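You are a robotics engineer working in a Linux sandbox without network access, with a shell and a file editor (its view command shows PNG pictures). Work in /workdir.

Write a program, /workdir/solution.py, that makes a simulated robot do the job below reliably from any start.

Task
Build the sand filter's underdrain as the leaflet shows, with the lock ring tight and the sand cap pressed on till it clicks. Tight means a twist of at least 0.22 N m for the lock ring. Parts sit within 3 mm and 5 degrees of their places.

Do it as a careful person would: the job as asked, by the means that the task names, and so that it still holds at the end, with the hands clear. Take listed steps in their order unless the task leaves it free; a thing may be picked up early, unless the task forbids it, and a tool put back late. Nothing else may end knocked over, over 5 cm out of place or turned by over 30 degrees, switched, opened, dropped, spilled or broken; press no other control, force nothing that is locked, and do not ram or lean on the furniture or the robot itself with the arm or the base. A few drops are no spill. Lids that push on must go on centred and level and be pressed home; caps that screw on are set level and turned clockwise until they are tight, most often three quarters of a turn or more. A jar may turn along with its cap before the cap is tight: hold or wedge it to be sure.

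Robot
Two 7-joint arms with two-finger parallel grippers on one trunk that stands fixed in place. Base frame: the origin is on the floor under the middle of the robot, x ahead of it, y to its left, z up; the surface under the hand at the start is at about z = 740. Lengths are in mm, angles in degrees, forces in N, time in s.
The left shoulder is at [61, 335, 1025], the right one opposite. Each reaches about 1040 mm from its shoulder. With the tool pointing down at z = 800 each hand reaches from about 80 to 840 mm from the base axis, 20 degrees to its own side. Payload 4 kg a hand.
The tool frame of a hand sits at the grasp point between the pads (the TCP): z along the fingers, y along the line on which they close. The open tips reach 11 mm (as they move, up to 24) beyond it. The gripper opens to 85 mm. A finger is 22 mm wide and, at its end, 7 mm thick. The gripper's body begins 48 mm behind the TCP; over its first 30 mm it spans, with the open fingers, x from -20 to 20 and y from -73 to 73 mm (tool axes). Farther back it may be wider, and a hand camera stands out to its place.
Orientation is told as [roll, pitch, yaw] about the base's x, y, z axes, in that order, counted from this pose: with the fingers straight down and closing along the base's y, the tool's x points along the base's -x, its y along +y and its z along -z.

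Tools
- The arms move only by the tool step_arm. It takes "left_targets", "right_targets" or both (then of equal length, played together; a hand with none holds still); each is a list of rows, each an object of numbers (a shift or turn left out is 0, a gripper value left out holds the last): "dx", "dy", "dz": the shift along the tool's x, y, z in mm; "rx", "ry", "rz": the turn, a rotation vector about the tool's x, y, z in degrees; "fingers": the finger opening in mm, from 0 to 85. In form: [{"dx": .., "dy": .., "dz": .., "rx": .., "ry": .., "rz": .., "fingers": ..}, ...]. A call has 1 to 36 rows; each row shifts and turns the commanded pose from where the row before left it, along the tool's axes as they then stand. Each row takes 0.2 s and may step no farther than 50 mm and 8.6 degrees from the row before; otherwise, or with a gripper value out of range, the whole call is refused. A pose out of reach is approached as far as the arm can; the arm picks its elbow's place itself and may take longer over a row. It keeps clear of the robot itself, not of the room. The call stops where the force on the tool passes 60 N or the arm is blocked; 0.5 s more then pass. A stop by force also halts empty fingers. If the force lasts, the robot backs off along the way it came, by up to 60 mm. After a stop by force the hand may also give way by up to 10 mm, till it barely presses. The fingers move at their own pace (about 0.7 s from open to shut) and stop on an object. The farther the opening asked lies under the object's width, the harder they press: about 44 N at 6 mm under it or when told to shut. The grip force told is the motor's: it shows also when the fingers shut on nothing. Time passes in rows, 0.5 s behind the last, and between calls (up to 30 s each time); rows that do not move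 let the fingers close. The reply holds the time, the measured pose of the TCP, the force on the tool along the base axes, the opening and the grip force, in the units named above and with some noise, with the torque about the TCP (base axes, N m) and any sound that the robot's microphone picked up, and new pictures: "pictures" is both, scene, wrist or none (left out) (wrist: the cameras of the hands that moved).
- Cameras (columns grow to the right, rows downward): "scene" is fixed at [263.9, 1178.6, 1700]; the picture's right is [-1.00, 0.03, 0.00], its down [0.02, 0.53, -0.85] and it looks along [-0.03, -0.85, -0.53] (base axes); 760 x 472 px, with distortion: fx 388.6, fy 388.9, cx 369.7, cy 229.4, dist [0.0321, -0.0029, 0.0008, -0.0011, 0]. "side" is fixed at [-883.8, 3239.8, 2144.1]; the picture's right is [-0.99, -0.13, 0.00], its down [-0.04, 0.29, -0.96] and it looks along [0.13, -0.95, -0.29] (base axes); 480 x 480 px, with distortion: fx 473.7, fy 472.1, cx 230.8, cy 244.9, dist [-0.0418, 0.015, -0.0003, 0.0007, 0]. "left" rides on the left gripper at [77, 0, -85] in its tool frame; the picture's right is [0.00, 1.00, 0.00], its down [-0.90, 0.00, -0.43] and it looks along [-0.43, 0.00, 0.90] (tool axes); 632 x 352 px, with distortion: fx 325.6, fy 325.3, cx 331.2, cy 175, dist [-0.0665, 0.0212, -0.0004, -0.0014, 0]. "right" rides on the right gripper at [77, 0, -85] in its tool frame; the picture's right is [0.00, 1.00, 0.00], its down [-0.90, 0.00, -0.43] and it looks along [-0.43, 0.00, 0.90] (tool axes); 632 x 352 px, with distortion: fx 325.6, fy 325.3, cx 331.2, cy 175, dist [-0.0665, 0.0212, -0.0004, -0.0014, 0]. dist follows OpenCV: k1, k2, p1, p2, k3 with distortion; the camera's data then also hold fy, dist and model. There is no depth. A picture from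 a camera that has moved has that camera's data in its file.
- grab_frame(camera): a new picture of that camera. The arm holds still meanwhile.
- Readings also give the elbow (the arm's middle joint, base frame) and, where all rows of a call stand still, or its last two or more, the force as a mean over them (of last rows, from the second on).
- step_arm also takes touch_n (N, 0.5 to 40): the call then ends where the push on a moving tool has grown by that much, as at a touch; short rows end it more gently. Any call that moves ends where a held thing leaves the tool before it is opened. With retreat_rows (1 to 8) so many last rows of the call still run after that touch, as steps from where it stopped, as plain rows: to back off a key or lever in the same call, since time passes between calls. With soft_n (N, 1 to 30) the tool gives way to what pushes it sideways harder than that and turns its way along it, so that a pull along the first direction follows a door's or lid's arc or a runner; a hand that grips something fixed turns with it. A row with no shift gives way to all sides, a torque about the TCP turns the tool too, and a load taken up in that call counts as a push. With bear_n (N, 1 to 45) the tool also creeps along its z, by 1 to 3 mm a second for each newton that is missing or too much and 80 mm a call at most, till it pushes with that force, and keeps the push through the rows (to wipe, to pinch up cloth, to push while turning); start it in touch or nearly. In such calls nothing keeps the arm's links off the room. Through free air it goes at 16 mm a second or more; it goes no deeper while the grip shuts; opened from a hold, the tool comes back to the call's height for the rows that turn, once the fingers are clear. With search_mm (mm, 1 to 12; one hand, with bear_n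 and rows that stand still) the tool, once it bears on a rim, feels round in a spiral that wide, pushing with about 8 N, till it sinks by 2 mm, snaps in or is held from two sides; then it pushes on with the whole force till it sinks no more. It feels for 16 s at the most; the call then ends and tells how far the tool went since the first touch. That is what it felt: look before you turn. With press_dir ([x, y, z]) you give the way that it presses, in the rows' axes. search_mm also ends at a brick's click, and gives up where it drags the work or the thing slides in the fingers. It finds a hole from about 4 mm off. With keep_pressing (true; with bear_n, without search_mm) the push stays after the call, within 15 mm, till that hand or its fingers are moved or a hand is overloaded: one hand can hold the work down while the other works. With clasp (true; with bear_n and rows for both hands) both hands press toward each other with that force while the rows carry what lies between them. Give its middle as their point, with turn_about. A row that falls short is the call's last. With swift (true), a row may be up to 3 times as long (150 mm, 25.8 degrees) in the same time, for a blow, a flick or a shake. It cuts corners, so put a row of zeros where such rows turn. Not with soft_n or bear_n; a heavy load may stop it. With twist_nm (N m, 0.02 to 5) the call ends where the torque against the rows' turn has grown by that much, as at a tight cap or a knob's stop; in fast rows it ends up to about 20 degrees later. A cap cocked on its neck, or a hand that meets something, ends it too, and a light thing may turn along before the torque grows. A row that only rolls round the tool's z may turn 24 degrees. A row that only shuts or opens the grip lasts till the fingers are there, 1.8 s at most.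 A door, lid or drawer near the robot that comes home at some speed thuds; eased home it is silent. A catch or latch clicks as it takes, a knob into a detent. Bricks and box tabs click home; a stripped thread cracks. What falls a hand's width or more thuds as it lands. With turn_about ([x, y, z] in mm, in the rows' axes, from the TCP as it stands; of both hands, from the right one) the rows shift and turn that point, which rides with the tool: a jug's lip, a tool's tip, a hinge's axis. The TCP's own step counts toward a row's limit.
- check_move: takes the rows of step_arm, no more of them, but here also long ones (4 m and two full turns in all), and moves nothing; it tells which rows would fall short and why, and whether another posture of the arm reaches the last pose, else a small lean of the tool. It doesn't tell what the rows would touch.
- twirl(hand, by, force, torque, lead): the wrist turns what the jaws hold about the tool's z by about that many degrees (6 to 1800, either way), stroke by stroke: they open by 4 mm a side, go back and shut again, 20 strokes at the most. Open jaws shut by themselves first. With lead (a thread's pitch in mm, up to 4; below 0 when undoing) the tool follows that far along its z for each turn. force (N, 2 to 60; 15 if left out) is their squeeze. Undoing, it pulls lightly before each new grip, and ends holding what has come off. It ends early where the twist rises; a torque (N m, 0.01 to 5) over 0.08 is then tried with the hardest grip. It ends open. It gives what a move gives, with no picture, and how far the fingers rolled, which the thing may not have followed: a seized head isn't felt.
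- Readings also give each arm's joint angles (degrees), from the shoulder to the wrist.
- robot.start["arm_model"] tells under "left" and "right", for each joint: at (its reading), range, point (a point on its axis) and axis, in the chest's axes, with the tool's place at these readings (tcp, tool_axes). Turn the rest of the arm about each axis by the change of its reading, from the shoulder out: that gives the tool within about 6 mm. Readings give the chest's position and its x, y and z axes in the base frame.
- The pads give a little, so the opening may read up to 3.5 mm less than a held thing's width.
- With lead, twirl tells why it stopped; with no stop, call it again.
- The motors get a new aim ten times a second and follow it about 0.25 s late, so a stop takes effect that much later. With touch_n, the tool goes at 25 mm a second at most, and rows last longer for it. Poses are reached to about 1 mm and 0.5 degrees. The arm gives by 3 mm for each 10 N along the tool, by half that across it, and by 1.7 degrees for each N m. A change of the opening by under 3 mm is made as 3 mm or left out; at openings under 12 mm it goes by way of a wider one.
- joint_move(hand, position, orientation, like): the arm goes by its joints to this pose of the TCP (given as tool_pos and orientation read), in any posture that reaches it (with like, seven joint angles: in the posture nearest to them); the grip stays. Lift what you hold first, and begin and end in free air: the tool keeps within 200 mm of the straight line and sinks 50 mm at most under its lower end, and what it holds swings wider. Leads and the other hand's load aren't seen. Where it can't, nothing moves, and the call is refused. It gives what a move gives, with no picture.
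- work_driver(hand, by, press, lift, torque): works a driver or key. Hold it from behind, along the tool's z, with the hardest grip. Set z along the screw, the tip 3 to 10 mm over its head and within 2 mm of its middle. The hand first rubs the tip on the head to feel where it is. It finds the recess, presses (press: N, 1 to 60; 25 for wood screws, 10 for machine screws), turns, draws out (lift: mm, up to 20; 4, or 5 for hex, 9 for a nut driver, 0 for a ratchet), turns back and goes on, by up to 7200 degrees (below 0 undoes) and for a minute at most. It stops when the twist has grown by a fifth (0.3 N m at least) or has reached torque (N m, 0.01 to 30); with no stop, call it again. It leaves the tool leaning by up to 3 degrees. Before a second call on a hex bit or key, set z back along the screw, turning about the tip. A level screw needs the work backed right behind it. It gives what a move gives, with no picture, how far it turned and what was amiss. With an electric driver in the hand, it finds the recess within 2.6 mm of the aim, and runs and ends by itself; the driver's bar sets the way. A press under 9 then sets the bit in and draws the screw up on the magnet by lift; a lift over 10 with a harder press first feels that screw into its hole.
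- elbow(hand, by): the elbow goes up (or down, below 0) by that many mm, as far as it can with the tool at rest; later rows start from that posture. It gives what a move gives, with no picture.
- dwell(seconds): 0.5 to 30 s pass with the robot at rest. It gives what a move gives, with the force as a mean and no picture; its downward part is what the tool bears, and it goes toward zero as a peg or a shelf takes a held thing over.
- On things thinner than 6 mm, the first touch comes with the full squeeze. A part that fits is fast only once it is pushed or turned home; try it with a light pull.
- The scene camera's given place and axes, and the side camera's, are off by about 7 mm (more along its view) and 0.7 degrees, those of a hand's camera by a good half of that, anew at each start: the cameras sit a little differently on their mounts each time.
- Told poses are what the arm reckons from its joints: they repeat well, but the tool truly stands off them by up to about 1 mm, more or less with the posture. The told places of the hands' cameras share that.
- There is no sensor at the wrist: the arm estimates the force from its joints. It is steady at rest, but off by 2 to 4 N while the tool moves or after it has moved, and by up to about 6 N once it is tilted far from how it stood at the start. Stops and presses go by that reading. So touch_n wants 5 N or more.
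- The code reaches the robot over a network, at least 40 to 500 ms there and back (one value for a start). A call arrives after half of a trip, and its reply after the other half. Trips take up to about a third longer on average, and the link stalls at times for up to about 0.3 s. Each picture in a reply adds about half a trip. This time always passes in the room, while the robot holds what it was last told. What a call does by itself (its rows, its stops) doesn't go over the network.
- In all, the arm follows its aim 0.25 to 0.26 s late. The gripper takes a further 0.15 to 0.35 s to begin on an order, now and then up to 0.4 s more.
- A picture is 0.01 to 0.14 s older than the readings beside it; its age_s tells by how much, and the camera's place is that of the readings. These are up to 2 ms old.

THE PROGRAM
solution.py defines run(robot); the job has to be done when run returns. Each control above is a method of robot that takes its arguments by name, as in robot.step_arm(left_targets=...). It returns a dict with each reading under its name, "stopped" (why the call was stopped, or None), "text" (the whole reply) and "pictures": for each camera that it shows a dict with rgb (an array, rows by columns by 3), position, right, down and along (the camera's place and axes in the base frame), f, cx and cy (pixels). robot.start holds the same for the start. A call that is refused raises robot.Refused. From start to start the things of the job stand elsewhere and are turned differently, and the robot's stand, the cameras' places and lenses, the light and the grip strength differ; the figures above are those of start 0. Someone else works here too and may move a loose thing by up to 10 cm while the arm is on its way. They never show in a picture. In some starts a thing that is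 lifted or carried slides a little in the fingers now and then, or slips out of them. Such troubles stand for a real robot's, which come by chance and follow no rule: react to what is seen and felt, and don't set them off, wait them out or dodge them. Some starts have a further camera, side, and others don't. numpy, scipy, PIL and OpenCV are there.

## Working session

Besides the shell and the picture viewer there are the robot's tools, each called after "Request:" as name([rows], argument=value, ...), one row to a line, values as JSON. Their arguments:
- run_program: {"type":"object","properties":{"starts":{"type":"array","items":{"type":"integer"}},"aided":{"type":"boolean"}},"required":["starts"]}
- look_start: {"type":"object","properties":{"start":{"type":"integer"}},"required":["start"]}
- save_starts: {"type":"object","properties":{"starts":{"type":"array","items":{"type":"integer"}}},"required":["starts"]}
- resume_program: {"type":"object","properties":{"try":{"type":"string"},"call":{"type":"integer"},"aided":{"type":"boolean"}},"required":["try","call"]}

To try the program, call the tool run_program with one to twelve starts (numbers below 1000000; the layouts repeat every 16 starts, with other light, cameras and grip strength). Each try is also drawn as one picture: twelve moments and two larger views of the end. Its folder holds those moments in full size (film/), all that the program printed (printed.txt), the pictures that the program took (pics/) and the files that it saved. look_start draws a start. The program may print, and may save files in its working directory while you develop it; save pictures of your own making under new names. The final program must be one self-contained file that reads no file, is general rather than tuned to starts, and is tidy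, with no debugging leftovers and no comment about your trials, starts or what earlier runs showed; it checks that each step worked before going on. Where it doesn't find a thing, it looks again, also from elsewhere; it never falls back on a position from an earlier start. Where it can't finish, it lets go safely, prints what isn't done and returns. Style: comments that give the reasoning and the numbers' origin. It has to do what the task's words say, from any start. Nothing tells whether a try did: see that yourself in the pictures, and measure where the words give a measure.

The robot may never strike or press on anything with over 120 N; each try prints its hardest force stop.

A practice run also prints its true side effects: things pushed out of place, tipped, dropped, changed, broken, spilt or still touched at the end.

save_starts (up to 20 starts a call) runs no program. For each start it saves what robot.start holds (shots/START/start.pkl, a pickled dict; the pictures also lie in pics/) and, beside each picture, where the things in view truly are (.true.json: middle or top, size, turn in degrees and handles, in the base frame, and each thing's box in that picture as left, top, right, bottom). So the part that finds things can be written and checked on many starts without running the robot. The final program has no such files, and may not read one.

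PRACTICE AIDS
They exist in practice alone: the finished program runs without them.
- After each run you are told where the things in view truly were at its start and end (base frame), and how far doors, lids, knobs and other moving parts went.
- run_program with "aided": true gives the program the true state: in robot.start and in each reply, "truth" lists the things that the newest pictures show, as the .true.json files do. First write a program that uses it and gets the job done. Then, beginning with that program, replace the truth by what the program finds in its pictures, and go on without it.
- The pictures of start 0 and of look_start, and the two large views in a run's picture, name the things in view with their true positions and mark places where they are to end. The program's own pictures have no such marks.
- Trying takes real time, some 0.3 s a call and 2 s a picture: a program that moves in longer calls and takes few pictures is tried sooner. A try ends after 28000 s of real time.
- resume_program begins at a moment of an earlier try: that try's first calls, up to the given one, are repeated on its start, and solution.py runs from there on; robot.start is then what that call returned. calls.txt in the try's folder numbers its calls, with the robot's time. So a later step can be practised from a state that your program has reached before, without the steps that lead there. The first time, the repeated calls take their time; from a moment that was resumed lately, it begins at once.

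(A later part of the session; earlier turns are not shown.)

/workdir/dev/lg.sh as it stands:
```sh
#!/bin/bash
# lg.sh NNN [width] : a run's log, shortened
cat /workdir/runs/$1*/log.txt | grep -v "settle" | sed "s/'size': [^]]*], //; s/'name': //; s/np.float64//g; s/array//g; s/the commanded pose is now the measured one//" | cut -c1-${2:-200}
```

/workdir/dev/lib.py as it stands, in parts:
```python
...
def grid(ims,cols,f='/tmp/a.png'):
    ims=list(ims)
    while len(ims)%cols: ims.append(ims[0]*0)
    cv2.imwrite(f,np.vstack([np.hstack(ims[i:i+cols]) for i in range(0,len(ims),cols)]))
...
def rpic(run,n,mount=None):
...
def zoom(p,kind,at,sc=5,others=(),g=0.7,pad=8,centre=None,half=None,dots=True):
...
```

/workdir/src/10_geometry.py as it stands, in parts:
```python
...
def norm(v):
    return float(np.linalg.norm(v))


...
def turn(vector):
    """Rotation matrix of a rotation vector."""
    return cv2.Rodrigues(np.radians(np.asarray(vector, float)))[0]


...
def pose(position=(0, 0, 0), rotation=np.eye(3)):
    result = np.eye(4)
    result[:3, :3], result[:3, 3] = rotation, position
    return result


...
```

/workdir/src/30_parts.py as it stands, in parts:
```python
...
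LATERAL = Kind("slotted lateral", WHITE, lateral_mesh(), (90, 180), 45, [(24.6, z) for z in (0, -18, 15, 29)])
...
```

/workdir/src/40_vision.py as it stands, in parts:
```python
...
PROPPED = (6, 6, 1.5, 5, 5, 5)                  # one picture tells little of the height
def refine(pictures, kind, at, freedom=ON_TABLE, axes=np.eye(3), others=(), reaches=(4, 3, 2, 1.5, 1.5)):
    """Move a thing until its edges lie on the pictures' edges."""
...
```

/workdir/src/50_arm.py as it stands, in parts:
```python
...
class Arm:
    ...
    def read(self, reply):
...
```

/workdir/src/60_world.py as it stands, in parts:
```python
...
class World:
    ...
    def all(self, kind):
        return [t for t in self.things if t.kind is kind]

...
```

```bash
cd /workdir && sed -n 330,620p src/80_job.py; cat dev/debug.py dev/drop.py
```

```text
            self.expect(arm.nudge(Z * (top[2, 3] + 15 - thing.pose[2, 3]), step=10))
        raise Setback("the %s doesn't go on" % kind.name)

    def seat_of(self, kind, height=None):
        """Where a part rests when it is put on: on the hub's axis, or on the pipe's if it rides on that."""
        post = self.built(PIPE) if kind in (BASKET, SHIELD, CAP) else self.built(HUB)
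        height = height or (THREAD if kind is LOCK else kind.seat)
        return post.pose @ pose(Z * (self.world.table + height - post.pose[2, 3]))

    @staticmethod
    def on_seat(at, seat):
        """One picture gives the height to about 2 mm and the tilt to 3 degrees; the limits are twice that and more."""
        return norm(at[:3, 3] - seat[:3, 3]) < 5.5 and angle_between(at[:3, 2], seat[:3, 2]) < 8

    def confirm(self, arm, thing, seat):
        """See that a part which has been let go sits level and centred on its seat; in doubt, from three sides."""
        thing.pose, thing.built_in = seat, True
        step = np.copysign(70, arm.twist(arm.tool))
        for spin in (0, step, step):
            if spin:
                self.travel(arm, arm.within_reach(pose(seat[:3, 3], turn(Z * spin)) @ pose(-seat[:3, 3]) @ arm.aim))
            fit = refine([arm.look()], thing.kind, seat, FREE, others=self.world.others(thing))
            log('   seated', fit.support, fit.share, fit.pose[:3, 3] - seat[:3, 3], angle_between(fit.pose[:3, 2], seat[:3, 2])) #D
            truth(thing.kind.name, 'filter hub') #D
            # Half of the pipe's outline lies against the white laterals.
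            if fit.support > (0.5 if thing.kind is PIPE else 0.7) and self.on_seat(fit.pose, seat):
                return
        thing.built_in, thing.doubt = False, 30.0
        raise Setback("the %s isn't on its seat" % thing.kind.name)

    def add_part(self, thing):
        kind = thing.kind
        if self.on_seat(thing.pose, self.seat_of(kind)):
            thing.pose, thing.built_in = self.seat_of(kind), True
            return None
        grasp = thing.ready(self.world.table) and self.best_grasp(thing, usual_grasps, max_lean=90 if kind is PIPE else 0)
        if not grasp:                           # a leaning grasp only fetches it to where it can be taken upright
            return self.relocate([thing])
        arm = self.pick(thing, grasp)
        self.thread_on(arm)
        if kind is LOCK:                        # a third of a turn, so that it stays level when it is let go
            arm.nudge(-Z * 1.5)
            arm.roll(120, lead=LEAD, twist_nm=0.4)
        self.let_go(arm)
        if kind is SEAL:
            self.press_seal(arm)
        return self.confirm(arm, thing, self.seat_of(kind, THREAD - LEAD / 3 if kind is LOCK else None))

    def wedge(self, arm):
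        """Stand the other hand's shut fingers between two laterals, leaning clear of this hand as it rolls."""
        world, hub, helper = self.world, self.world.one(HUB), self.other(arm)
        things = world.obstacles()
        hand = box_cloud(hand_boxes(LOCK.width + 10), 30)
        swept = np.vstack([carry(arm.tool @ pose(rotation=turn(Z * a)), hand) for a in range(0, 360, 20)])
        best = np.inf, None
        for between in np.arange(22.5, 360, 45):
            out = hub.pose[:3, :3] @ level(between)
            side = angle_between(out, level(heading(helper.shoulder - hub.middle)) + helper.sign * Y)
            for lean in (30, 40) if side < 90 else ():
                for yaw in range(0, 360, 20):
                    axes = turn(np.cross(Z, out) * lean) @ tool_axes(yaw)
                    tool = pose(hub.pose[:3, 3] + out * WEDGE + Z * 11 - axes[:, 2] * tip_reach(0), axes)
                    way = (tool, backed(tool, 30), backed(tool, 60))
                    if all(helper.reaches(p, 5) and abs(helper.twist(p)) < 150 for p in way):
                        gap = min(headroom(helper, tool, 0), clearance(helper, tool, 0, swept) - 10,
                                  *(clearance(helper, p, 0, things) for p in way))
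                        if gap > 4:
                            best = min(best, (side / 10 + lean / 10 - min(gap, 14), tool), key=lambda b: b[0])
        if best[1] is None:
            raise Setback("there is no room to hold the hub")
        log('WEDGE', best[0], best[1][:3, 3] - hub.pose[:3, 3], to_rpy(best[1][:3, :3]), helper.twist(best[1])) #D
        self.travel(helper, backed(best[1], 60), fingers=0)
        self.expect(helper.go(best[1], 15, touch_n=8))
        helper.rest()
        return helper

    def screw_stroke(self, arm, ring, feel):
        """Grip the ring and turn it as far as the wrist goes, or till it is tight. feel() gives the twist."""
        def screw(angle, **options):
            start = arm.tool
            stop = arm.roll(angle, lead=LEAD, **options)
            ring.pose = shifted(ring.pose, -Z * LEAD / 360 * (wrap(heading((inverse(start) @ arm.tool)[:3, 0]) - angle / 2) + angle / 2))
            return stop

        def to_go():
            return (ring.pose[2, 3] - self.world.table - LOCK.seat) / LEAD * 360

        arm.set_fingers(LOCK.width - 11)
        if arm.opening < LOCK.width - 6:
            raise Setback("the fingers didn't close on the lock ring")
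        arm.nudge(-Z * 1.5)                     # about 3 N, to keep the thread in touch
        if to_go() > 35:
            screw(min(to_go() - 25, arm.room_to_roll(1)), twist_nm=0.6)
        log('   stroke', to_go(), arm.room_to_roll(1), feel(), arm.tool[:3, 3], arm.reply['stopped']) #D
        # Once the star is held, each degree adds up to 0.26 N m, and a stop by torque would come too late.
        while to_go() < 35 and arm.room_to_roll(1) > 5 and feel() < TIGHT:
            self.expect(screw(1 if feel() > 0.08 else 2 if to_go() > -90 else 4))
            log('   twist', to_go(), feel(), arm.reply[arm.side + '_torque'][2]) #D
        if feel() >= TIGHT and to_go() > 360:
            raise Setback("the lock ring binds before it is down")
        return feel() >= TIGHT

    def tighten(self):
        """Screw the lock ring down in strokes while the other hand holds the star back and feels the twist."""
        hub, ring, arm = self.built(HUB), self.built(LOCK), self.use(self.working)

        def over_ring(yaw):
            return pose(ring.pose[:3, 3] + Z * (LOCK.tips + tip_reach(LOCK.width)), tool_axes(yaw))

        yaw = min(range(0, 360, 10), key=lambda a: abs(arm.twist(over_ring(a)) + 140))
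        self.travel(arm, viewpoint(over_ring(yaw)), fingers=LOCK.width + 12)
        picture = arm.look()
        self.find_hub([picture])
        self.find_laterals([picture])
        self.come_down(arm, over_ring(yaw))
        helper = self.wedge(arm)
        lever, idle = carry(helper.tool, Z * 18) - hub.pose[:3, 3], helper.force

        def feel():
            """A resting arm's force reading is steady, unlike the torque reading of the turning one."""
            return np.cross(np.array(arm.reply[helper.side + "_force"]) - idle, lever)[2] / 1000

        for _ in range(7):                      # four or five strokes make the three turns
            if self.screw_stroke(arm, ring, feel):
                print("The lock ring holds a twist of %.2f N m." % feel())
                return self.release_ring(arm, ring)
            arm.set_fingers(LOCK.width + 11)
            self.expect(arm.go(pose((*arm.tool[:2, 3], max(over_ring(0)[2, 3], arm.tool[2, 3] - 3)), tool_axes(lean_and_yaw(arm.tool[:3, :3])[1]))))
            self.expect(arm.roll(-arm.room_to_roll(-1)))
        raise Setback("the lock ring doesn't get tight")

    def release_ring(self, arm, ring):
        helper = self.other(arm)
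        self.expect(arm.roll(-4))               # takes the load off the other hand
        self.expect(helper.go(backed(helper.aim, 70)))
        self.park(helper)
        # The laterals have 6 degrees of play and trail when the hub turns. Turned on till all
        # of them trail, and then back by just over half of that play, they point straight out.
        arm.roll(14, 3)
        arm.roll(-4, 1)
        shift = np.append(arm.tool[:2, 3] - ring.pose[:2, 3], 0)
        for thing in self.world.things:
            if thing.built_in:
                thing.pose = shifted(thing.pose, shift)
        arm.hold(ring, ring.pose)
        self.let_go(arm)
        ring.pose = self.seat_of(LOCK, LOCK.seat)
        picture = arm.look()
        self.find_hub([picture])
        self.find_laterals([picture])
        self.tight = True
        truth('lateral', 'filter hub', 'lock') #D

    def press_cap(self):
        """Press on the cap's top with the shut fingers, harder and harder, till it is heard to click."""
        arm, cap = self.use(self.working), self.built(CAP)
        tool = pose(carry(cap.pose, Z * CAP.length) + Z * tip_reach(0), tool_axes(lean_and_yaw(arm.aim[:3, :3])[1]))
        self.travel(arm, backed(tool, 12), fingers=0)
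        arm.settle(backed(tool, 8), 0.6)
        if self.lower(arm, 16) > 13:
            raise Setback("the fingers didn't meet the cap")
        for push in (15, 25, 35, 45):
            if not self.heard_click():
                arm.follow([arm.aim] * 8, bear_n=push)
                log('   press', push, arm.tool[2, 3] - tip_reach(0) - self.world.table, arm.force, arm.sounds) #D
        if not self.heard_click():
            arm.nudge(-Z * 16, step=2)          # the arm gives 3 mm for each 10 N: up to about 53 N
        self.clicked = self.heard_click()
        self.expect(arm.go(viewpoint(arm.aim)))
        self.confirm(arm, cap, self.seat_of(CAP))
        if not self.clicked:
            raise Setback("the cap didn't click")

    def heard_click(self):
        return any(re.search("snap|click", sound) for arm in self.arms for sound in arm.sounds)

    def straighten(self, lateral):
        """Straddle a lateral near its end and shut the fingers to just over its width, in line with its notch."""
        slot, points = self.off_slot(lateral)[0], self.world.obstacles(but=[lateral])
        tips = carry(slot, Z * 22) - Z * 7
        for arm in sorted(self.arms, key=lambda a: a is not self.working):
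            for pitch in (0, 10, 20):           # the camera points outward, and the hand may lean away from the basket
                axes = tool_axes(heading(slot[:3, 2]) + 180, pitch)
                tool = pose(tips - axes[:, 2] * tip_reach(LATERAL.width), axes)
                way = (tool, backed(tool, 25), backed(tool, 50))
                if all(arm.reaches(p) and abs(arm.twist(p)) < 160 and clearance(arm, p, 50, points) > 8 for p in way):
                    self.travel(self.use(arm), backed(tool, 50), fingers=50)
                    self.come_down(arm, tool)
                    arm.set_fingers(LATERAL.width + 1.5)
                    arm.set_fingers(LATERAL.width + 14)
                    return self.expect(arm.go(backed(tool, 50), 15))
        raise Setback("the fingers can't get at a crooked lateral")

    def inspect(self):
        """Look at the finished work from three sides, and set crooked laterals straight."""
        arm, hub, pictures = self.use(self.working), self.built(HUB), []
        for twist in sorted((-120, 0, 120), key=lambda t: t * np.copysign(1, -arm.twist(arm.tool))):
            yaw = heading(hub.middle - arm.shoulder) + 180 - twist
            self.travel(arm, arm.within_reach(pose(hub.pose[:3, 3] + Z * 280 + level(yaw) * -45, tool_axes(yaw))), fingers=85)
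            pictures.append(arm.look())
        self.find_hub(pictures)
        seen = self.find_laterals(pictures)
        truth('lateral', 'filter hub', 'lock', 'cover', 'seal', 'pipe', 'basket', 'shield', 'cap') #D
        crooked = [t for t in seen if abs(self.off_slot(t)[2]) > SKEW]
        for lateral in crooked:
            self.straighten(lateral)
        if len(seen) < 8:
            raise Setback("only %d laterals are seen in their places" % len(seen))
        self.straight = not crooked

    def next_step(self):
        if not self.prepared:
            return self.prepare()
        if self.world.missing():
            return self.search()
        if self.site is None:
            return self.choose_site()
        due = min(self.loose(), key=lambda t: PARTS.index(t.kind), default=None)
        fallen = [t for t in self.loose() if not t.ready(self.world.table) and (t is not due or t.kind in (HUB, LATERAL))]
        if fallen:
            return self.relocate(fallen)
        if self.loose(HUB):
            return self.place_hub()
        if self.loose(LATERAL):
            return self.add_lateral()
        if self.built(LOCK) and not self.tight:
            return self.tighten()
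        if due:
            return self.add_part(due)
        if not self.clicked:
            return self.press_cap()
        return self.inspect()

    def recover(self):
        """After a setback: both hands clear, and what is still held set down on a free spot."""
        for arm in sorted(self.arms, key=lambda a: a is self.working):
            self.withdraw(arm)
            if arm is not self.working:
                self.park(arm)
            elif arm.held is not None:
                self.set_down(arm, self.free_spot(arm), checked=False)
            else:
                self.look(arm)

    def left_to_do(self):
        todo = ["build in: " + t.kind.name for t in self.loose()] + ["find: " + kind.name for kind in self.world.missing()]
        checks = ((self.tight, "tighten the lock ring"), (self.clicked, "press the cap on"), (self.straight, "check the laterals"))
        return todo + [text for done, text in checks if not done]

    def build(self):
        """Take step after step, until the job is done or gets no further."""
        shortest, idle, setback = np.inf, 0, False
        while self.left_to_do() and idle < PATIENCE:
            try:
                if setback:
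                    self.recover()
                setback = False
                self.next_step()
            except (Setback, self.robot.Refused) as why:
                print("Setback:", why)
                log('SETBACK', why) #D
                setback = True
            left = len(self.left_to_do())
            shortest, idle = min(left, shortest), 0 if left < shortest else idle + 1
            mark(self) #D

    def finish(self):
        """Leave the hands empty and clear of the work."""
        for arm in self.arms:
            try:
                self.withdraw(arm)
                if arm.held is not None:
                    self.set_down(arm, self.free_spot(arm), checked=False)
                self.park(arm)
            except (Setback, self.robot.Refused) as why:
                print("Setback:", why)
                if arm.held is not None:
                    arm.nudge(-Z * (arm.held.cloud[:, 2].min() - self.world.table), touch_n=7)
                    self.let_go(arm)


def run(robot):
    job = Job(robot)
    job.build()
    job.finish()
    todo = job.left_to_do()
    print("Not done: " + "; ".join(todo) if todo else "The underdrain is built.")
# ---- dev only: logging
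import pickle as _pk, time as _tm
np.set_printoptions(precision=2,suppress=True,linewidth=170)
_N=[0]; _JOB=[None]
_LOG=open('log.txt','w',buffering=1) if __name__!='solution' or True else None
def log(*a): print('[%.0f]'%max(x.reply['clock'] for x in _JOB[0].arms) if _JOB[0] else '',*[round(float(v),2) if isinstance(v,(float,np.floating)) else v for v in a],file=_LOG)
_look=Arm.look
def _look2(self):
    p=_look(self); _N[0]+=1; p.n=_N[0]
    w=_JOB[0].world
    d={k:v for k,v in p.data.items() if k!='rgb'}
    cv2.imwrite('p%03d.png'%p.n,np.asarray(p.data['rgb'])[:,:,::-1])
    _pk.dump(dict(data=d,tool=p.tool,opening=self.opening,mount=None if self.mount is GIVEN_MOUNT else self.mount,table=w.table,border=w.border,side=self.side,
        things=[(t.kind.name,t.pose,t.built_in,t.doubt,t is self.held) for t in w.things]),open('p%03d.pkl'%p.n,'wb'))
    log('  pic',p.n,self.side,self.tool[:3,3])
    return p
Arm.look=_look2
_follow=Arm.follow
def _follow2(self,poses,fingers=None,**o):
    r=_follow(self,poses,fingers,**o)
    known=('left','right','chest','clock','stopped in')
    extra=[l for l in self.reply['text'].split('\n') if not l.startswith(known) or 'short' in l]
    if r and 'changed by as much' not in r: extra.append(r)
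    if extra: log('   follow',self.side,o,self.tool[:3,3],'F',self.force,'open',self.opening,' | '.join(extra)[:330])
    return r
Arm.follow=_follow2
_call=Arm.call
def _call2(self,c,**a):
    r=_call(self,c,**a)
    log('   call',c,a,self.tool[:3,3],self.joints,'F',self.force,' | '.join(l for l in r['text'].split('\n') if not l.startswith(('left','right','chest','clock')))[:500]); return r
Arm.call=_call2
_init=Job.__init__
_C=[0]
class _Count:
    def __init__(s,r): s.r=r
    def __getattr__(s,k):
        v=getattr(s.r,k)
        if k in('start','Refused'): return v
        def f(*a,**b):
            _C[0]+=1; return v(*a,**b)
        return f
def _init2(self,robot): _init(self,_Count(robot)); _JOB[0]=self
Job.__init__=_init2
def dump_world(w):
    for t in w.things: log('    ',t.kind.name,t.middle,'tilt',angle_between(t.axis,Z),'yaw',heading(t.axis if t.kind is LATERAL else t.pose[:3,0]),'doubt',t.doubt)
def save_state(job,name):
    w=job.world; extra={k:v for k,v in job.__dict__.items() if k not in ('robot','arms','left','right','world','working','misses')}
    _pk.dump(dict(table=w.table,border=w.border,things=[(t.kind.name,{k:v for k,v in t.__dict__.items() if k!='kind'}) for t in w.things],
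      extra=extra,working=job.working and job.working.side,n=_N[0],arms=[(a.mount,getattr(a,'table',740),a.aim,(a.grip,a.bias),w.things.index(a.held) if a.held else None) for a in job.arms]),open(name+'.state','wb'))
    log('STATE',name,'calls',_C[0])
def load_state(job,s):
    K={k.name:k for k in PARTS+(HOLDER,LEAFLET)}; w=job.world; w.table,w.border=s['table'],s['border']; w.things=[]
    for n,d in s['things']: t=Thing(K[n],None); t.__dict__.update(d); w.things.append(t)
    for a,(m,t,aim,g,h) in zip(job.arms,s['arms']): a.mount,a.table,a.aim,(a.grip,a.bias),a.held=m,t,aim,g if isinstance(g,tuple) else (g,np.eye(4)),None if h is None else w.things[h]
    job.prepared=True
    for a in job.arms: a.pinched=a.opening
    job.__dict__.update(s['extra']); job.working=s['working'] and getattr(job,s['working']); _N[0]=s['n']
_TRUTH=[None]
class _Count:
    def __init__(s,r): s.r=r
    def __getattr__(s,k):
        v=getattr(s.r,k)
        if k in('start','Refused'): return v
        def f(*a,**b):
            _C[0]+=1; r=v(*a,**b)
            if r.get('truth'): _TRUTH[0]=r['truth']
            return r
        return f
def truth(*names):
    t=_TRUTH[0]
    if isinstance(t,dict): t=t.get('things',t)
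    for x in t or ():
        if any(n in x['name'] for n in names): log('      TRUE',{k:v for k,v in x.items() if k not in('box','boxes')})
def txt(r): return ' | '.join(l for l in r['text'].split('\n') if not l.startswith(('chest','clock','left','right')))

_M=[0]
def mark(job):
    _M[0]+=1; save_state(job,'s%02d'%_M[0])
_run=run
def run(robot):
    import traceback
    try: _run(robot)
    except Exception: print(traceback.format_exc()[-1200:]); log(traceback.format_exc())
_prepare=Job.prepare
def _prepare2(self): _prepare(self); dump_world(self.world); save_state(self,'s00')
Job.prepare=_prepare2
PATIENCE=7
def drop(j,thing,r,h,pitch,az=None,spin=0):
    w=j.world; hub=w.one(HUB).pose[:3,3]; thing.built_in=False
    arm=j.pick(thing,j.any_grasp(thing))
    az=heading(thing.middle-hub) if az is None else az
    yaw=lean_and_yaw(arm.aim[:3,:3])[1]
    opts=[]
    for d in range(0,360,15):
        at=thing.kind.laid(hub+level(az)*r+Z*h,tool_axes(yaw+spin+d,pitch)@arm.grip[:3,:3]); t=at@inverse(arm.grip)
        if arm.reaches(t,15) and abs(arm.twist(t))<135: opts.append((abs(wrap(d)),t))
    end=min(opts,key=lambda o:o[0])[1]
    j.travel(arm,shifted(end,level(az)*30))
    held=arm.held; arm.held=None
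    arm.follow([shifted(end,level(az)*s) for s in (30,30,15,0,-15,-15,-15,-15)],fingers=arm.opening+22)
    thing.doubt=100.; thing.settle(w.table)
def cycle(j,thing,*a,**k):
    import traceback
    w=j.world; log('=========== DROP',thing.kind.name,a,k); t0=j.left.reply['clock']; steps=[]
    try: drop(j,thing,*a,**k)
    except Exception as e: log('drop failed',traceback.format_exc()[-300:])
    setback=True; ok=False
    for i in range(10):
        try:
            if setback: j.recover()
            setback=False
            fallen=[t for t in j.loose() if not t.ready(w.table)]
            if w.missing(): steps.append('S'); j.search()
            elif fallen: steps.append('R(%s %.0f)'%(fallen[0].kind.name[-5:],fallen[0].tilt)); j.relocate(fallen)
            elif j.loose(LATERAL): steps.append('L'); j.add_lateral()
            elif thing.kind is not LATERAL and j.in_star(thing,w.one(HUB).middle): steps.append('out'); j.relocate([thing])
            else: ok=True; break
        except (Setback,j.robot.Refused) as e: log('SETBACK',e); steps.append('!'+str(e)[:40]); setback=True
        except Exception: log(traceback.format_exc()); steps.append('CRASH'); setback=True
        if steps.count('S')>4: break
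    truth(thing.kind.name)
    print(thing.kind.name,a,'OK' if ok else 'FAILED',steps); log('RESULT',thing.kind.name,ok,steps); mark(j)
    if not ok:
        for t in w.things: t.doubt=0.
        w.things[:]=[t for t in w.things if t is not thing or t.kind is LATERAL]
        if thing.kind is not LATERAL: global PARTS; PARTS=tuple(k for k in PARTS if k is not thing.kind)
        else: thing.built_in=True
    return ok
```

```bash
cd /workdir && cat /tmp/m.py | tail -30; dev/lg.sh 027_start1 190 | awk '/DROP slotted/{c++} c>=2' | head -150
```

```text
    except Exception as e: log('drop failed',traceback.format_exc()[-300:])
    setback=True; ok=False
    for i in range(10):
        try:
            if setback: j.recover()
            setback=False
            fallen=[t for t in j.loose() if not t.ready(w.table)]
            if w.missing(): steps.append('S'); j.search()
            elif fallen: steps.append('R(%s %.0f)'%(fallen[0].kind.name[-5:],fallen[0].tilt)); j.relocate(fallen)
            elif j.loose(LATERAL): steps.append('L'); j.add_lateral()
            elif thing.kind is not LATERAL and j.in_star(thing,w.one(HUB).middle): steps.append('out'); j.relocate([thing])
            else: ok=True; break
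        except (Setback,j.robot.Refused) as e: log('SETBACK',e); steps.append('!'+str(e)[:40]); setback=True
        except Exception: log(traceback.format_exc()); steps.append('CRASH'); setback=True
        if steps.count('S')>4: break
    truth(thing.kind.name)
    print(thing.kind.name,a,'OK' if ok else 'FAILED',steps); log('RESULT',thing.kind.name,ok,steps); mark(j)
    if not ok:
        for t in w.things: t.doubt=0.
        w.things[:]=[t for t in w.things if t is not thing or t.kind is LATERAL]
        if thing.kind is not LATERAL: global PARTS; PARTS=tuple(k for k in PARTS if k is not thing.kind)
        else: thing.built_in=True
    return ok
def run(robot):
    j=RESUME(robot); w=j.world
    L=sorted(w.all(LATERAL),key=lambda t:-t.middle[1])
    for kind,a,k in ((LATERAL,(90,50,0),dict(spin=70,az=150)),(COVER,(75,80,0),{}),(SEAL,(80,80,0),{}),(LOCK,(95,80,0),{}),(PIPE,(260,50,20),dict(az=-100)),
                     (CAP,(230,170,45),{}),(SHIELD,(230,170,55),{}),(BASKET,(240,150,45),dict(az=80)),(LATERAL,(35,80,0),dict(spin=40,az=20))):
        t=L[0] if kind is LATERAL else w.one(kind)
        if t: cycle(j,t,*a,**k)
[981] =========== DROP slotted lateral (35, 80, 0) {'spin': 40, 'az': 20}
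[981] PICK slotted lateral [593.66  90.89 754.77] right cost 0.91 rpy [ -0.   0. -99.] twist -42.83
[988]   pic 179 right [589.5  71.2 837.8]
[992]   pic 180 right [592.5  89.7 767.1]
[992]    at grasp 0.96 0.99 shift [-0.16  0.28  0.54] [-0.   -0.31 -0.03] in tool [ 0.93  0.47 12.92] q [27.9, 70.7, -34.2, 43.5, 33.5, 72.9, 28.0]
[994]    closed 23.7 35.3 [ 0.3  1.3 -0.3]
[1000]   pic 181 right [599.2  14.2 847.8]
[1004]   pic 182 right [ 562.8   55.5 1029.8]
[1008]   pic 183 right [ 611.4  -15.8 1030.1]
[1012]   pic 184 right [ 624.1  -39.6 1029.3]
[1012]    locate slotted lateral [([601.55,  81.71, 765.06]), ([625.02,  46.87, 825.06]), ([546.69, -96.55, 760.06])] [(0.64), (0.64), (0.66), (0.63), (0.62), (0.65), (0.6), (0.65), (0.6)]
[1012]    located [609.22  72.15 770.59] tilt 75.76 yaw -49.51 low 7.52
[1012]       TRUE {'slotted lateral', 'centre': [530.0, 77.0, 754.0], 'yaw': 124.0, 'tilt': 0, 'foot_top_z': [740.0, 768.0]}
[1012]       TRUE {'slotted lateral', 'centre': [646.0, 57.0, 754.0], 'yaw': 36.0, 'tilt': 0, 'foot_top_z': [740.0, 768.0]}
[1012]       TRUE {'slotted lateral', 'centre': [495.0, 21.0, 754.0], 'yaw': 171.0, 'tilt': 0, 'foot_top_z': [740.0, 768.0]}
[1012]       TRUE {'slotted lateral', 'centre': [613.0, 69.0, 769.0], 'yaw': 130.0, 'tilt': 59, 'foot_top_z': [736.0, 803.0]}
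[1012]       TRUE {'slotted lateral', 'centre': [562.0, -75.0, 754.0], 'yaw': -103.0, 'tilt': 45, 'foot_top_z': [734.0, 774.0]}
[1012]       TRUE {'slotted lateral', 'centre': [510.0, -41.0, 754.0], 'yaw': -144.0, 'tilt': 0, 'foot_top_z': [740.0, 768.0]}
[1012]       TRUE {'slotted lateral', 'centre': [628.0, -60.0, 754.0], 'yaw': -53.0, 'tilt': 0, 'foot_top_z': [740.0, 768.0]}
[1012]       TRUE {'slotted lateral', 'centre': [661.0, -6.0, 754.0], 'yaw': -9.0, 'tilt': 135, 'foot_top_z': [734.0, 774.0]}
[1012] PICK slotted lateral [609.22  72.15 770.59] right cost 42.7 rpy [  0.  -1. 130.] twist 86.64
[1024]   pic 185 right [585.6 100.  849. ]
[1028]   pic 186 right [600.6  84.1 779.3]
[1028]    at grasp 0.55 1.0 shift [-0.76  0.16  1.44] [ 0.   -0.23  0.3 ] in tool [17.23  0.13  9.41] q [32.3, 69.1, -19.3, 39.5, 19.4, 74.9, -95.9]
[1028] SETBACK the slotted lateral isn't between the fingers
[1031]   pic 187 right [600.  85. 819.]
[1031] PICK slotted lateral [611.28  70.41 770.14] right cost 43.09 rpy [  0.  -1. -50.] twist -91.74
[1039]   pic 188 right [613.   68.7 848.6]
[1039] SETBACK the slotted lateral isn't where it was
[1041]   pic 189 right [612.9  68.9 848.8]
[1045]   pic 190 right [ 539.9   83.9 1030.5]
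[1049]   pic 191 right [ 564.2   54.4 1030.2]
[1053]   pic 192 right [ 606.3   -8.1 1030.1]
[1053]    locate slotted lateral [([599.79,  84.41, 765.06]), ([614.86,  46.51, 830.06]), ([639.22,  40.68, 810.06])] [(0.65), (0.65), (0.66), (0.61), (0.61), (0.63), (0.61), (0.65), (0.61),
[1053]    located [608.91  69.7  778.76] tilt 121.63 yaw 125.49 low 0.47
[1053]       TRUE {'slotted lateral', 'centre': [530.0, 77.0, 754.0], 'yaw': 124.0, 'tilt': 0, 'foot_top_z': [740.0, 768.0]}
[1053]       TRUE {'slotted lateral', 'centre': [646.0, 57.0, 754.0], 'yaw': 36.0, 'tilt': 0, 'foot_top_z': [740.0, 768.0]}
[1053]       TRUE {'slotted lateral', 'centre': [495.0, 21.0, 754.0], 'yaw': 171.0, 'tilt': 0, 'foot_top_z': [740.0, 768.0]}
[1053]       TRUE {'slotted lateral', 'centre': [613.0, 69.0, 769.0], 'yaw': 130.0, 'tilt': 59, 'foot_top_z': [736.0, 803.0]}
[1053]       TRUE {'slotted lateral', 'centre': [562.0, -75.0, 754.0], 'yaw': -103.0, 'tilt': 45, 'foot_top_z': [734.0, 774.0]}
[1053]       TRUE {'slotted lateral', 'centre': [510.0, -41.0, 754.0], 'yaw': -144.0, 'tilt': 0, 'foot_top_z': [740.0, 768.0]}
[1053]       TRUE {'slotted lateral', 'centre': [628.0, -60.0, 754.0], 'yaw': -53.0, 'tilt': 0, 'foot_top_z': [740.0, 768.0]}
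[1053]       TRUE {'slotted lateral', 'centre': [661.0, -6.0, 754.0], 'yaw': -9.0, 'tilt': 135, 'foot_top_z': [734.0, 774.0]}
[1053] PICK slotted lateral [608.91  69.7  778.76] right cost 34.07 rpy [ -0.  -2. -55.] twist -89.38
[1070]   pic 193 right [627.9  43.4 871.4]
[1070] SETBACK the slotted lateral isn't where it was
[1073]   pic 194 right [628.   43.3 871.6]
[1076]   pic 195 right [ 535.5   89.3 1030.7]
[1081]   pic 196 right [ 577.5   36.9 1030.1]
[1085]   pic 197 right [ 602.9   -1.3 1029.7]
[1085]    locate slotted lateral [([599.11,  85.71, 760.06]), ([616.62,  51.91, 830.06]), ([642.35,  31.29, 775.06])] [(0.62), (0.66), (0.63), (0.62), (0.64), (0.65), (0.64), (0.74), (0.64),
[1085]    located [610.1   71.55 768.86] tilt 72.72 yaw -50.34 low 4.02
[1085]       TRUE {'slotted lateral', 'centre': [530.0, 77.0, 754.0], 'yaw': 124.0, 'tilt': 0, 'foot_top_z': [740.0, 768.0]}
[1085]       TRUE {'slotted lateral', 'centre': [646.0, 57.0, 754.0], 'yaw': 36.0, 'tilt': 0, 'foot_top_z': [740.0, 768.0]}
[1085]       TRUE {'slotted lateral', 'centre': [495.0, 21.0, 754.0], 'yaw': 171.0, 'tilt': 0, 'foot_top_z': [740.0, 768.0]}
[1085]       TRUE {'slotted lateral', 'centre': [613.0, 69.0, 769.0], 'yaw': 130.0, 'tilt': 59, 'foot_top_z': [736.0, 803.0]}
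[1085]       TRUE {'slotted lateral', 'centre': [562.0, -75.0, 754.0], 'yaw': -103.0, 'tilt': 45, 'foot_top_z': [734.0, 774.0]}
[1085]       TRUE {'slotted lateral', 'centre': [510.0, -41.0, 754.0], 'yaw': -144.0, 'tilt': 0, 'foot_top_z': [740.0, 768.0]}
[1085]       TRUE {'slotted lateral', 'centre': [628.0, -60.0, 754.0], 'yaw': -53.0, 'tilt': 0, 'foot_top_z': [740.0, 768.0]}
[1085]       TRUE {'slotted lateral', 'centre': [661.0, -6.0, 754.0], 'yaw': -9.0, 'tilt': 135, 'foot_top_z': [734.0, 774.0]}
[1100] PICK slotted lateral [610.1   71.55 768.24] left cost 49.74 rpy [ -0.   2. 130.] twist 26.74
[1103]   pic 198 left [584.4 102.8 845. ]
[1103] SETBACK the slotted lateral isn't where it was
[1105]   pic 199 left [584.3 103.3 845.3]
[1108]   pic 200 left [ 591.7    8.9 1029.9]
[1112]   pic 201 left [ 650.3   86.5 1029.8]
[1116]   pic 202 left [ 584.7  131.2 1030.4]
[1116]    locate slotted lateral [([599.43,  86.62, 759.44]), ([628.22,  61.62, 829.44])] [(0.64), (0.6), (0.65)]
[1116]    located [610.34  73.58 767.63] tilt 74.8 yaw -50.14 low 4.28
[1116]       TRUE {'slotted lateral', 'centre': [530.0, 77.0, 754.0], 'yaw': 124.0, 'tilt': 0, 'foot_top_z': [740.0, 768.0]}
[1116]       TRUE {'slotted lateral', 'centre': [646.0, 57.0, 754.0], 'yaw': 36.0, 'tilt': 0, 'foot_top_z': [740.0, 768.0]}
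[1116]       TRUE {'slotted lateral', 'centre': [495.0, 21.0, 754.0], 'yaw': 171.0, 'tilt': 0, 'foot_top_z': [740.0, 768.0]}
[1116]       TRUE {'slotted lateral', 'centre': [613.0, 69.0, 769.0], 'yaw': 130.0, 'tilt': 59, 'foot_top_z': [736.0, 803.0]}
[1116]       TRUE {'slotted lateral', 'centre': [562.0, -75.0, 754.0], 'yaw': -103.0, 'tilt': 45, 'foot_top_z': [734.0, 774.0]}
[1116]       TRUE {'slotted lateral', 'centre': [510.0, -41.0, 754.0], 'yaw': -144.0, 'tilt': 0, 'foot_top_z': [740.0, 768.0]}
[1116]       TRUE {'slotted lateral', 'centre': [628.0, -60.0, 754.0], 'yaw': -53.0, 'tilt': 0, 'foot_top_z': [740.0, 768.0]}
[1116]       TRUE {'slotted lateral', 'centre': [661.0, -6.0, 754.0], 'yaw': -9.0, 'tilt': 135, 'foot_top_z': [734.0, 774.0]}
[1116] PICK slotted lateral [610.34  73.58 767.63] left cost 45.3 rpy [  0.  -0. -50.] twist -154.52
[1124]   pic 203 left [611.6  72.2 845.9]
[1124] SETBACK the slotted lateral isn't where it was
[1127]   pic 204 left [611.4  71.9 846.1]
[1131]   pic 205 left [ 609.6  139.8 1029.4]
[1136]   pic 206 left [ 641.2   65.6 1029.2]
[1140]   pic 207 left [ 569.1   22.9 1029. ]
[1140]    locate slotted lateral [([601.65,  83.23, 764.44]), ([635.73,  69.16, 839.44])] [(0.64), (0.63), (0.64), (0.6), (0.61), (0.89)]
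[1140]    located [613.04  69.65 769.09] tilt 107.28 yaw 129.66 low 1.17
[1140]       TRUE {'slotted lateral', 'centre': [530.0, 77.0, 754.0], 'yaw': 124.0, 'tilt': 0, 'foot_top_z': [740.0, 768.0]}
[1140]       TRUE {'slotted lateral', 'centre': [646.0, 57.0, 754.0], 'yaw': 36.0, 'tilt': 0, 'foot_top_z': [740.0, 768.0]}
[1140]       TRUE {'slotted lateral', 'centre': [495.0, 21.0, 754.0], 'yaw': 171.0, 'tilt': 0, 'foot_top_z': [740.0, 768.0]}
[1140]       TRUE {'slotted lateral', 'centre': [613.0, 69.0, 769.0], 'yaw': 130.0, 'tilt': 59, 'foot_top_z': [736.0, 803.0]}
[1140]       TRUE {'slotted lateral', 'centre': [562.0, -75.0, 754.0], 'yaw': -103.0, 'tilt': 45, 'foot_top_z': [734.0, 774.0]}
[1140]       TRUE {'slotted lateral', 'centre': [510.0, -41.0, 754.0], 'yaw': -144.0, 'tilt': 0, 'foot_top_z': [740.0, 768.0]}
[1140]       TRUE {'slotted lateral', 'centre': [628.0, -60.0, 754.0], 'yaw': -53.0, 'tilt': 0, 'foot_top_z': [740.0, 768.0]}
[1140]       TRUE {'slotted lateral', 'centre': [661.0, -6.0, 754.0], 'yaw': -9.0, 'tilt': 135, 'foot_top_z': [734.0, 774.0]}
[1140]       TRUE {'slotted lateral', 'centre': [530.0, 77.0, 754.0], 'yaw': 124.0, 'tilt': 0, 'foot_top_z': [740.0, 768.0]}
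[1140]       TRUE {'slotted lateral', 'centre': [646.0, 57.0, 754.0], 'yaw': 36.0, 'tilt': 0, 'foot_top_z': [740.0, 768.0]}
[1140]       TRUE {'slotted lateral', 'centre': [495.0, 21.0, 754.0], 'yaw': 171.0, 'tilt': 0, 'foot_top_z': [740.0, 768.0]}
[1140]       TRUE {'slotted lateral', 'centre': [613.0, 69.0, 769.0], 'yaw': 130.0, 'tilt': 59, 'foot_top_z': [736.0, 803.0]}
[1140]       TRUE {'slotted lateral', 'centre': [562.0, -75.0, 754.0], 'yaw': -103.0, 'tilt': 45, 'foot_top_z': [734.0, 774.0]}
[1140]       TRUE {'slotted lateral', 'centre': [510.0, -41.0, 754.0], 'yaw': -144.0, 'tilt': 0, 'foot_top_z': [740.0, 768.0]}
[1140]       TRUE {'slotted lateral', 'centre': [628.0, -60.0, 754.0], 'yaw': -53.0, 'tilt': 0, 'foot_top_z': [740.0, 768.0]}
[1140]       TRUE {'slotted lateral', 'centre': [661.0, -6.0, 754.0], 'yaw': -9.0, 'tilt': 135, 'foot_top_z': [734.0, 774.0]}
[1140] RESULT slotted lateral False ['S', 'R(teral 76)', "!the slotted lateral isn't between the fi", 'R(teral 74)', "!the slotted lateral isn't where it was", 'S', 'R(teral 122)', "!the slo
[1140] STATE s09 calls 368
```

```bash
cd /workdir && cat dev/lib.py; ls dev
```

```text
import pickle,json,glob,time,sys,os
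for _f in sorted(glob.glob('/workdir/src/*.py')): exec(compile(open(_f).read(),_f,'exec'))
np.set_printoptions(precision=2,suppress=True,linewidth=160)
PAL=np.array([(255,255,255),(200,150,170),(30,30,30),(0,0,255),(0,140,255),(0,230,230),(0,200,0),(255,60,0),(120,110,50),(90,0,90)],np.uint8)
def load(f): return pickle.load(open(f,'rb'))
def start_pic(s,h):
    st=load(f'/workdir/shots/{s}/start.pkl')
    return Picture(st['pictures'][h],pose(st[h+'_tool_pos'],from_rpy(*st[h+'_orientation'])),st[h+'_opening'],GIVEN_MOUNT)
def overlay(p,items,sc=1,cls=False):
    im=PAL[p.classes] if cls else np.ascontiguousarray(p.data['rgb'][:,:,::-1])
    im=cv2.resize(im,None,fx=sc,fy=sc,interpolation=cv2.INTER_CUBIC)
    for k,at in items:
        e=p.edges(k,at,2)
        for q,o in zip(p.project(e.points),e.offset): cv2.circle(im,tuple(np.round((q+.5)*sc-.5).astype(int).tolist()),0 if sc<2 else 1,(0,255,255) if abs(o)<1 else (255,0,255),-1)
    return im
def grid(ims,cols,f='/tmp/a.png'):
    ims=list(ims)
    while len(ims)%cols: ims.append(ims[0]*0)
    cv2.imwrite(f,np.vstack([np.hstack(ims[i:i+cols]) for i in range(0,len(ims),cols)]))
def log(*a): pass
def truth(*a): pass
KINDS={k.name:k for k in PARTS+(HOLDER,LEAFLET)}
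def rpic(run,n,mount=None):
    "picture n of a run, and the World as it stood before it"
    f='/workdir/runs/%s/p%03d'%(run,n); d=load(f+'.pkl'); data=dict(d['data'],rgb=cv2.imread(f+'.png')[:,:,::-1].copy())
    p=Picture(data,d['tool'],d['opening'],mount if mount is not None else GIVEN_MOUNT if d['mount'] is None else d['mount']); p.side=d['side']; p.n=n; p.opening=d['opening']; p.mount=d['mount']
    w=World(); w.table,w.border=d['table'],d['border']; w.held=None
    for n_,at,b,dd,h in d['things']:
        t=Thing(KINDS[n_],at); t.built_in,t.doubt=b,dd; w.things.append(t)
        if h: w.held=t
    return p,w
def zoom(p,kind,at,sc=5,others=(),g=0.7,pad=8,centre=None,half=None,dots=True):
    px=p.project(carry(at,kind.mesh.points)); lo=px.min(0)-pad; hi=px.max(0)+pad
    if half: c=p.project(carry(at,[kind.middle if centre is None else centre]))[0]; lo,hi=c-half,c+half
    lo=np.floor(lo).astype(int); sz=(np.array([2*half]*2) if half else np.ceil(hi).astype(int)-lo)
    im=np.ascontiguousarray(p.data['rgb'][:,:,::-1]); im=cut(im,lo,sz[::-1]); im=(255*(im/255.)**g).astype(np.uint8)
    im=cv2.resize(im,None,fx=sc,fy=sc,interpolation=cv2.INTER_CUBIC)
    e=p.edges(kind,at,2,others)
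    if dots:
        for q,o,w_,c in zip(p.project(e.points),e.offset,e.weight,e.contour): cv2.circle(im,tuple(np.round((q-lo+.5)*sc-.5).astype(int).tolist()),1,((0,255,255) if c else (0,255,0)) if abs(o)<1 and w_>.3 else (255,0,255),-1)
    return im
base.py
build.sh
cal3r.npy
colstat.py
debug.py
drop.py
ed.py
lg.sh
lib.py
m_a.py
m_b.py
m_c.py
m_prep.py
meas.py
meas1.py
meas2.py
mont.py
prof.py
rect.py
resume.sh
t_detect.py
t_odd.py
t_plan.py
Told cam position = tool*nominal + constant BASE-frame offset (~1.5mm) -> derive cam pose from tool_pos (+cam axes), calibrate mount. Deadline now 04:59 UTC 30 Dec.
Source is split in src/NN_*.py, concatenated by dev/build.sh into solution.py
Measured (dev/meas*.py): hub R45, wall ri40, notch floor z7, teeth top 24.3, halfwidth 7.5, chamfer 1.7x3, floor z4, spigot r16 (thread 16.4 from z~32), bore top r14.4, H64.
lateral (centre 0): knob -50..-46 r9.25; neck ..-38.3 r7; collar ..-32; tube r12.3; end 42.5..50; seated centre 84.1 from hub axis (+-0.7).
cover r17.5..44.2 rim h3, boss r25.8 h13.5; lock r17.4..27.8 h16; seal r17.5..25 h7.5; shield r13..29 rim1.5 boss r17.7 from z3.5 to 12; cap r16.5 h15.5 cone to r6.4 at 22.6; basket bottom r~19, ring r25..28.5 z22..32; pipe r10..12.5 h175 collar r16.3 z113..116
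Arm: rows are relative to COMMANDED pose; stiction +-0.5mm, measured pose accurate; ~2.3N/mm axial; after touch stop cmd pose = where it got, gives way till ~0N. closed tips touch table at TCP z=764.
Lateral insertion idea: descend 1.5mm outward to axis z~31 (collar beside wall, knob still free), move in to -0.4, descend. shots/16..55 saved too.
Table always shaded teal; colour classes rel. to table median (log R/G, B/G, G) separate well. Layout of start n = n%16 exactly (only hands' start, light, cams differ). Always `export OMP_NUM_THREADS=1`.
src/: 10 geometry,20 mesh,30 parts,40 vision,50 arm,60 world,70 job. dev/build.sh dev/m_xxx.py = dev build (adds dev/debug.py logging: pNNN.png/pkl per picture, log(), save_state/load_state). dev/lib.py = offline import + overlay helpers.
Survey+calibration (m_prep) works on starts 0,3 (run 008). (Don't cat /tmp/lay.txt: long.)
Wrote 65_grasps, 70_hands, 80_job (lines ending "#D" are dev logs -> runs/N/log.txt; strip in final). dev/m_a.py main. run 009: start3 got 8 laterals+cover in.
Seal squashes: outside grip fails; WALL grip (fingers 0, reads 10.2, axis 19.3 aside) holds. Slides in fingers ~3mm along gravity (start0). dev/resume.sh STATE main.py + resume_program(try, call); dev/ed.py sub/between helpers.
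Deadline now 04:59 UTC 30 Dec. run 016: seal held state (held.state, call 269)
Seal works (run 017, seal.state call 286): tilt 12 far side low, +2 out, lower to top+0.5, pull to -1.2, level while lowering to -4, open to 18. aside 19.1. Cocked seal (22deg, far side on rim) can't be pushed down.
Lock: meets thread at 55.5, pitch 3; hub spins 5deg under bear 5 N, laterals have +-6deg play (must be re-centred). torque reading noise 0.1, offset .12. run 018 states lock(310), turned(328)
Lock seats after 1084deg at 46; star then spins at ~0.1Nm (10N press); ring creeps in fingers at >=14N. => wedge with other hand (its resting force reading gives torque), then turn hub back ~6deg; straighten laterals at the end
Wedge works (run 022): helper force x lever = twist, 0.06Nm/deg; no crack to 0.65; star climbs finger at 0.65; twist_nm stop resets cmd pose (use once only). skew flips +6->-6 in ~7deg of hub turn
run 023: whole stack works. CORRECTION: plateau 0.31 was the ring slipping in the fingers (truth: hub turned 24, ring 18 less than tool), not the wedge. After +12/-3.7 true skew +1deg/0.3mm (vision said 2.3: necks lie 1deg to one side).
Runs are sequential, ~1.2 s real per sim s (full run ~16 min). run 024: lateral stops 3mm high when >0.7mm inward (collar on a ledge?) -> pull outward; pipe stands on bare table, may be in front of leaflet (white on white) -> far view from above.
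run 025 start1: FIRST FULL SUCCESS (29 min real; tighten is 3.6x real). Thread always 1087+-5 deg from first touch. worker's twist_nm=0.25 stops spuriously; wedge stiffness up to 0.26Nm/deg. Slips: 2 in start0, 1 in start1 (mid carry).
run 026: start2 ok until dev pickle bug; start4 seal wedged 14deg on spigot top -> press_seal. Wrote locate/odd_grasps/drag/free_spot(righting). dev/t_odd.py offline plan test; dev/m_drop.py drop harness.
```

```bash
cd /workdir && export OMP_NUM_THREADS=1 OPENBLAS_NUM_THREADS=1 && cat > /tmp/t1.py <<'EOF'
exec(open('/workdir/dev/lib.py').read())
R='027_start1'
true=rpic(R,207)[1]
# true pose
ax=turn(Z*129.66)@turn(Y*107.28)
T=pose((613.04,69.65,769.09),ax)
ims=[]
for n in (182,183,184,185,186,188,193,198,203):
    p,w=rpic(R,n)
    t=min(w.all(LATERAL),key=lambda t:(not t.doubt,norm(t.middle-T[:3,3])))
    others=[o for o in w.others(t) if not(o.kind is LATERAL and not o.built_in)]
    f=refine([p],LATERAL,T,PROPPED,others=others)
    print(n,f.support,f.share,f.pose[:3,3])
    im=zoom(p,LATERAL,f.pose,2,others,half=110)
    ims.append(im)
grid(ims,3)
EOF
python3 /tmp/t1.py
```

```text
182 0.9495798319327731 1.0 [612.93  68.28 769.2 ]
183 0.8138697735674969 1.0 [612.37  68.38 769.11]
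184 0.901532624897204 1.0 [612.58  69.32 769.08]
185 0.8077145960058233 0.9409722222222222 [612.89  68.54 769.25]
186 0.9086893088219502 1.0 [612.68  68.78 768.99]
188 0.8905472636815921 1.0 [613.04  68.46 769.27]
193 0.9206349206349206 1.0 [613.02  68.24 769.44]
198 0.7678518893828452 0.8101694915254237 [613.46  69.34 769.51]
203 0.8995215311004785 1.0 [613.47  69.28 769.66]
```

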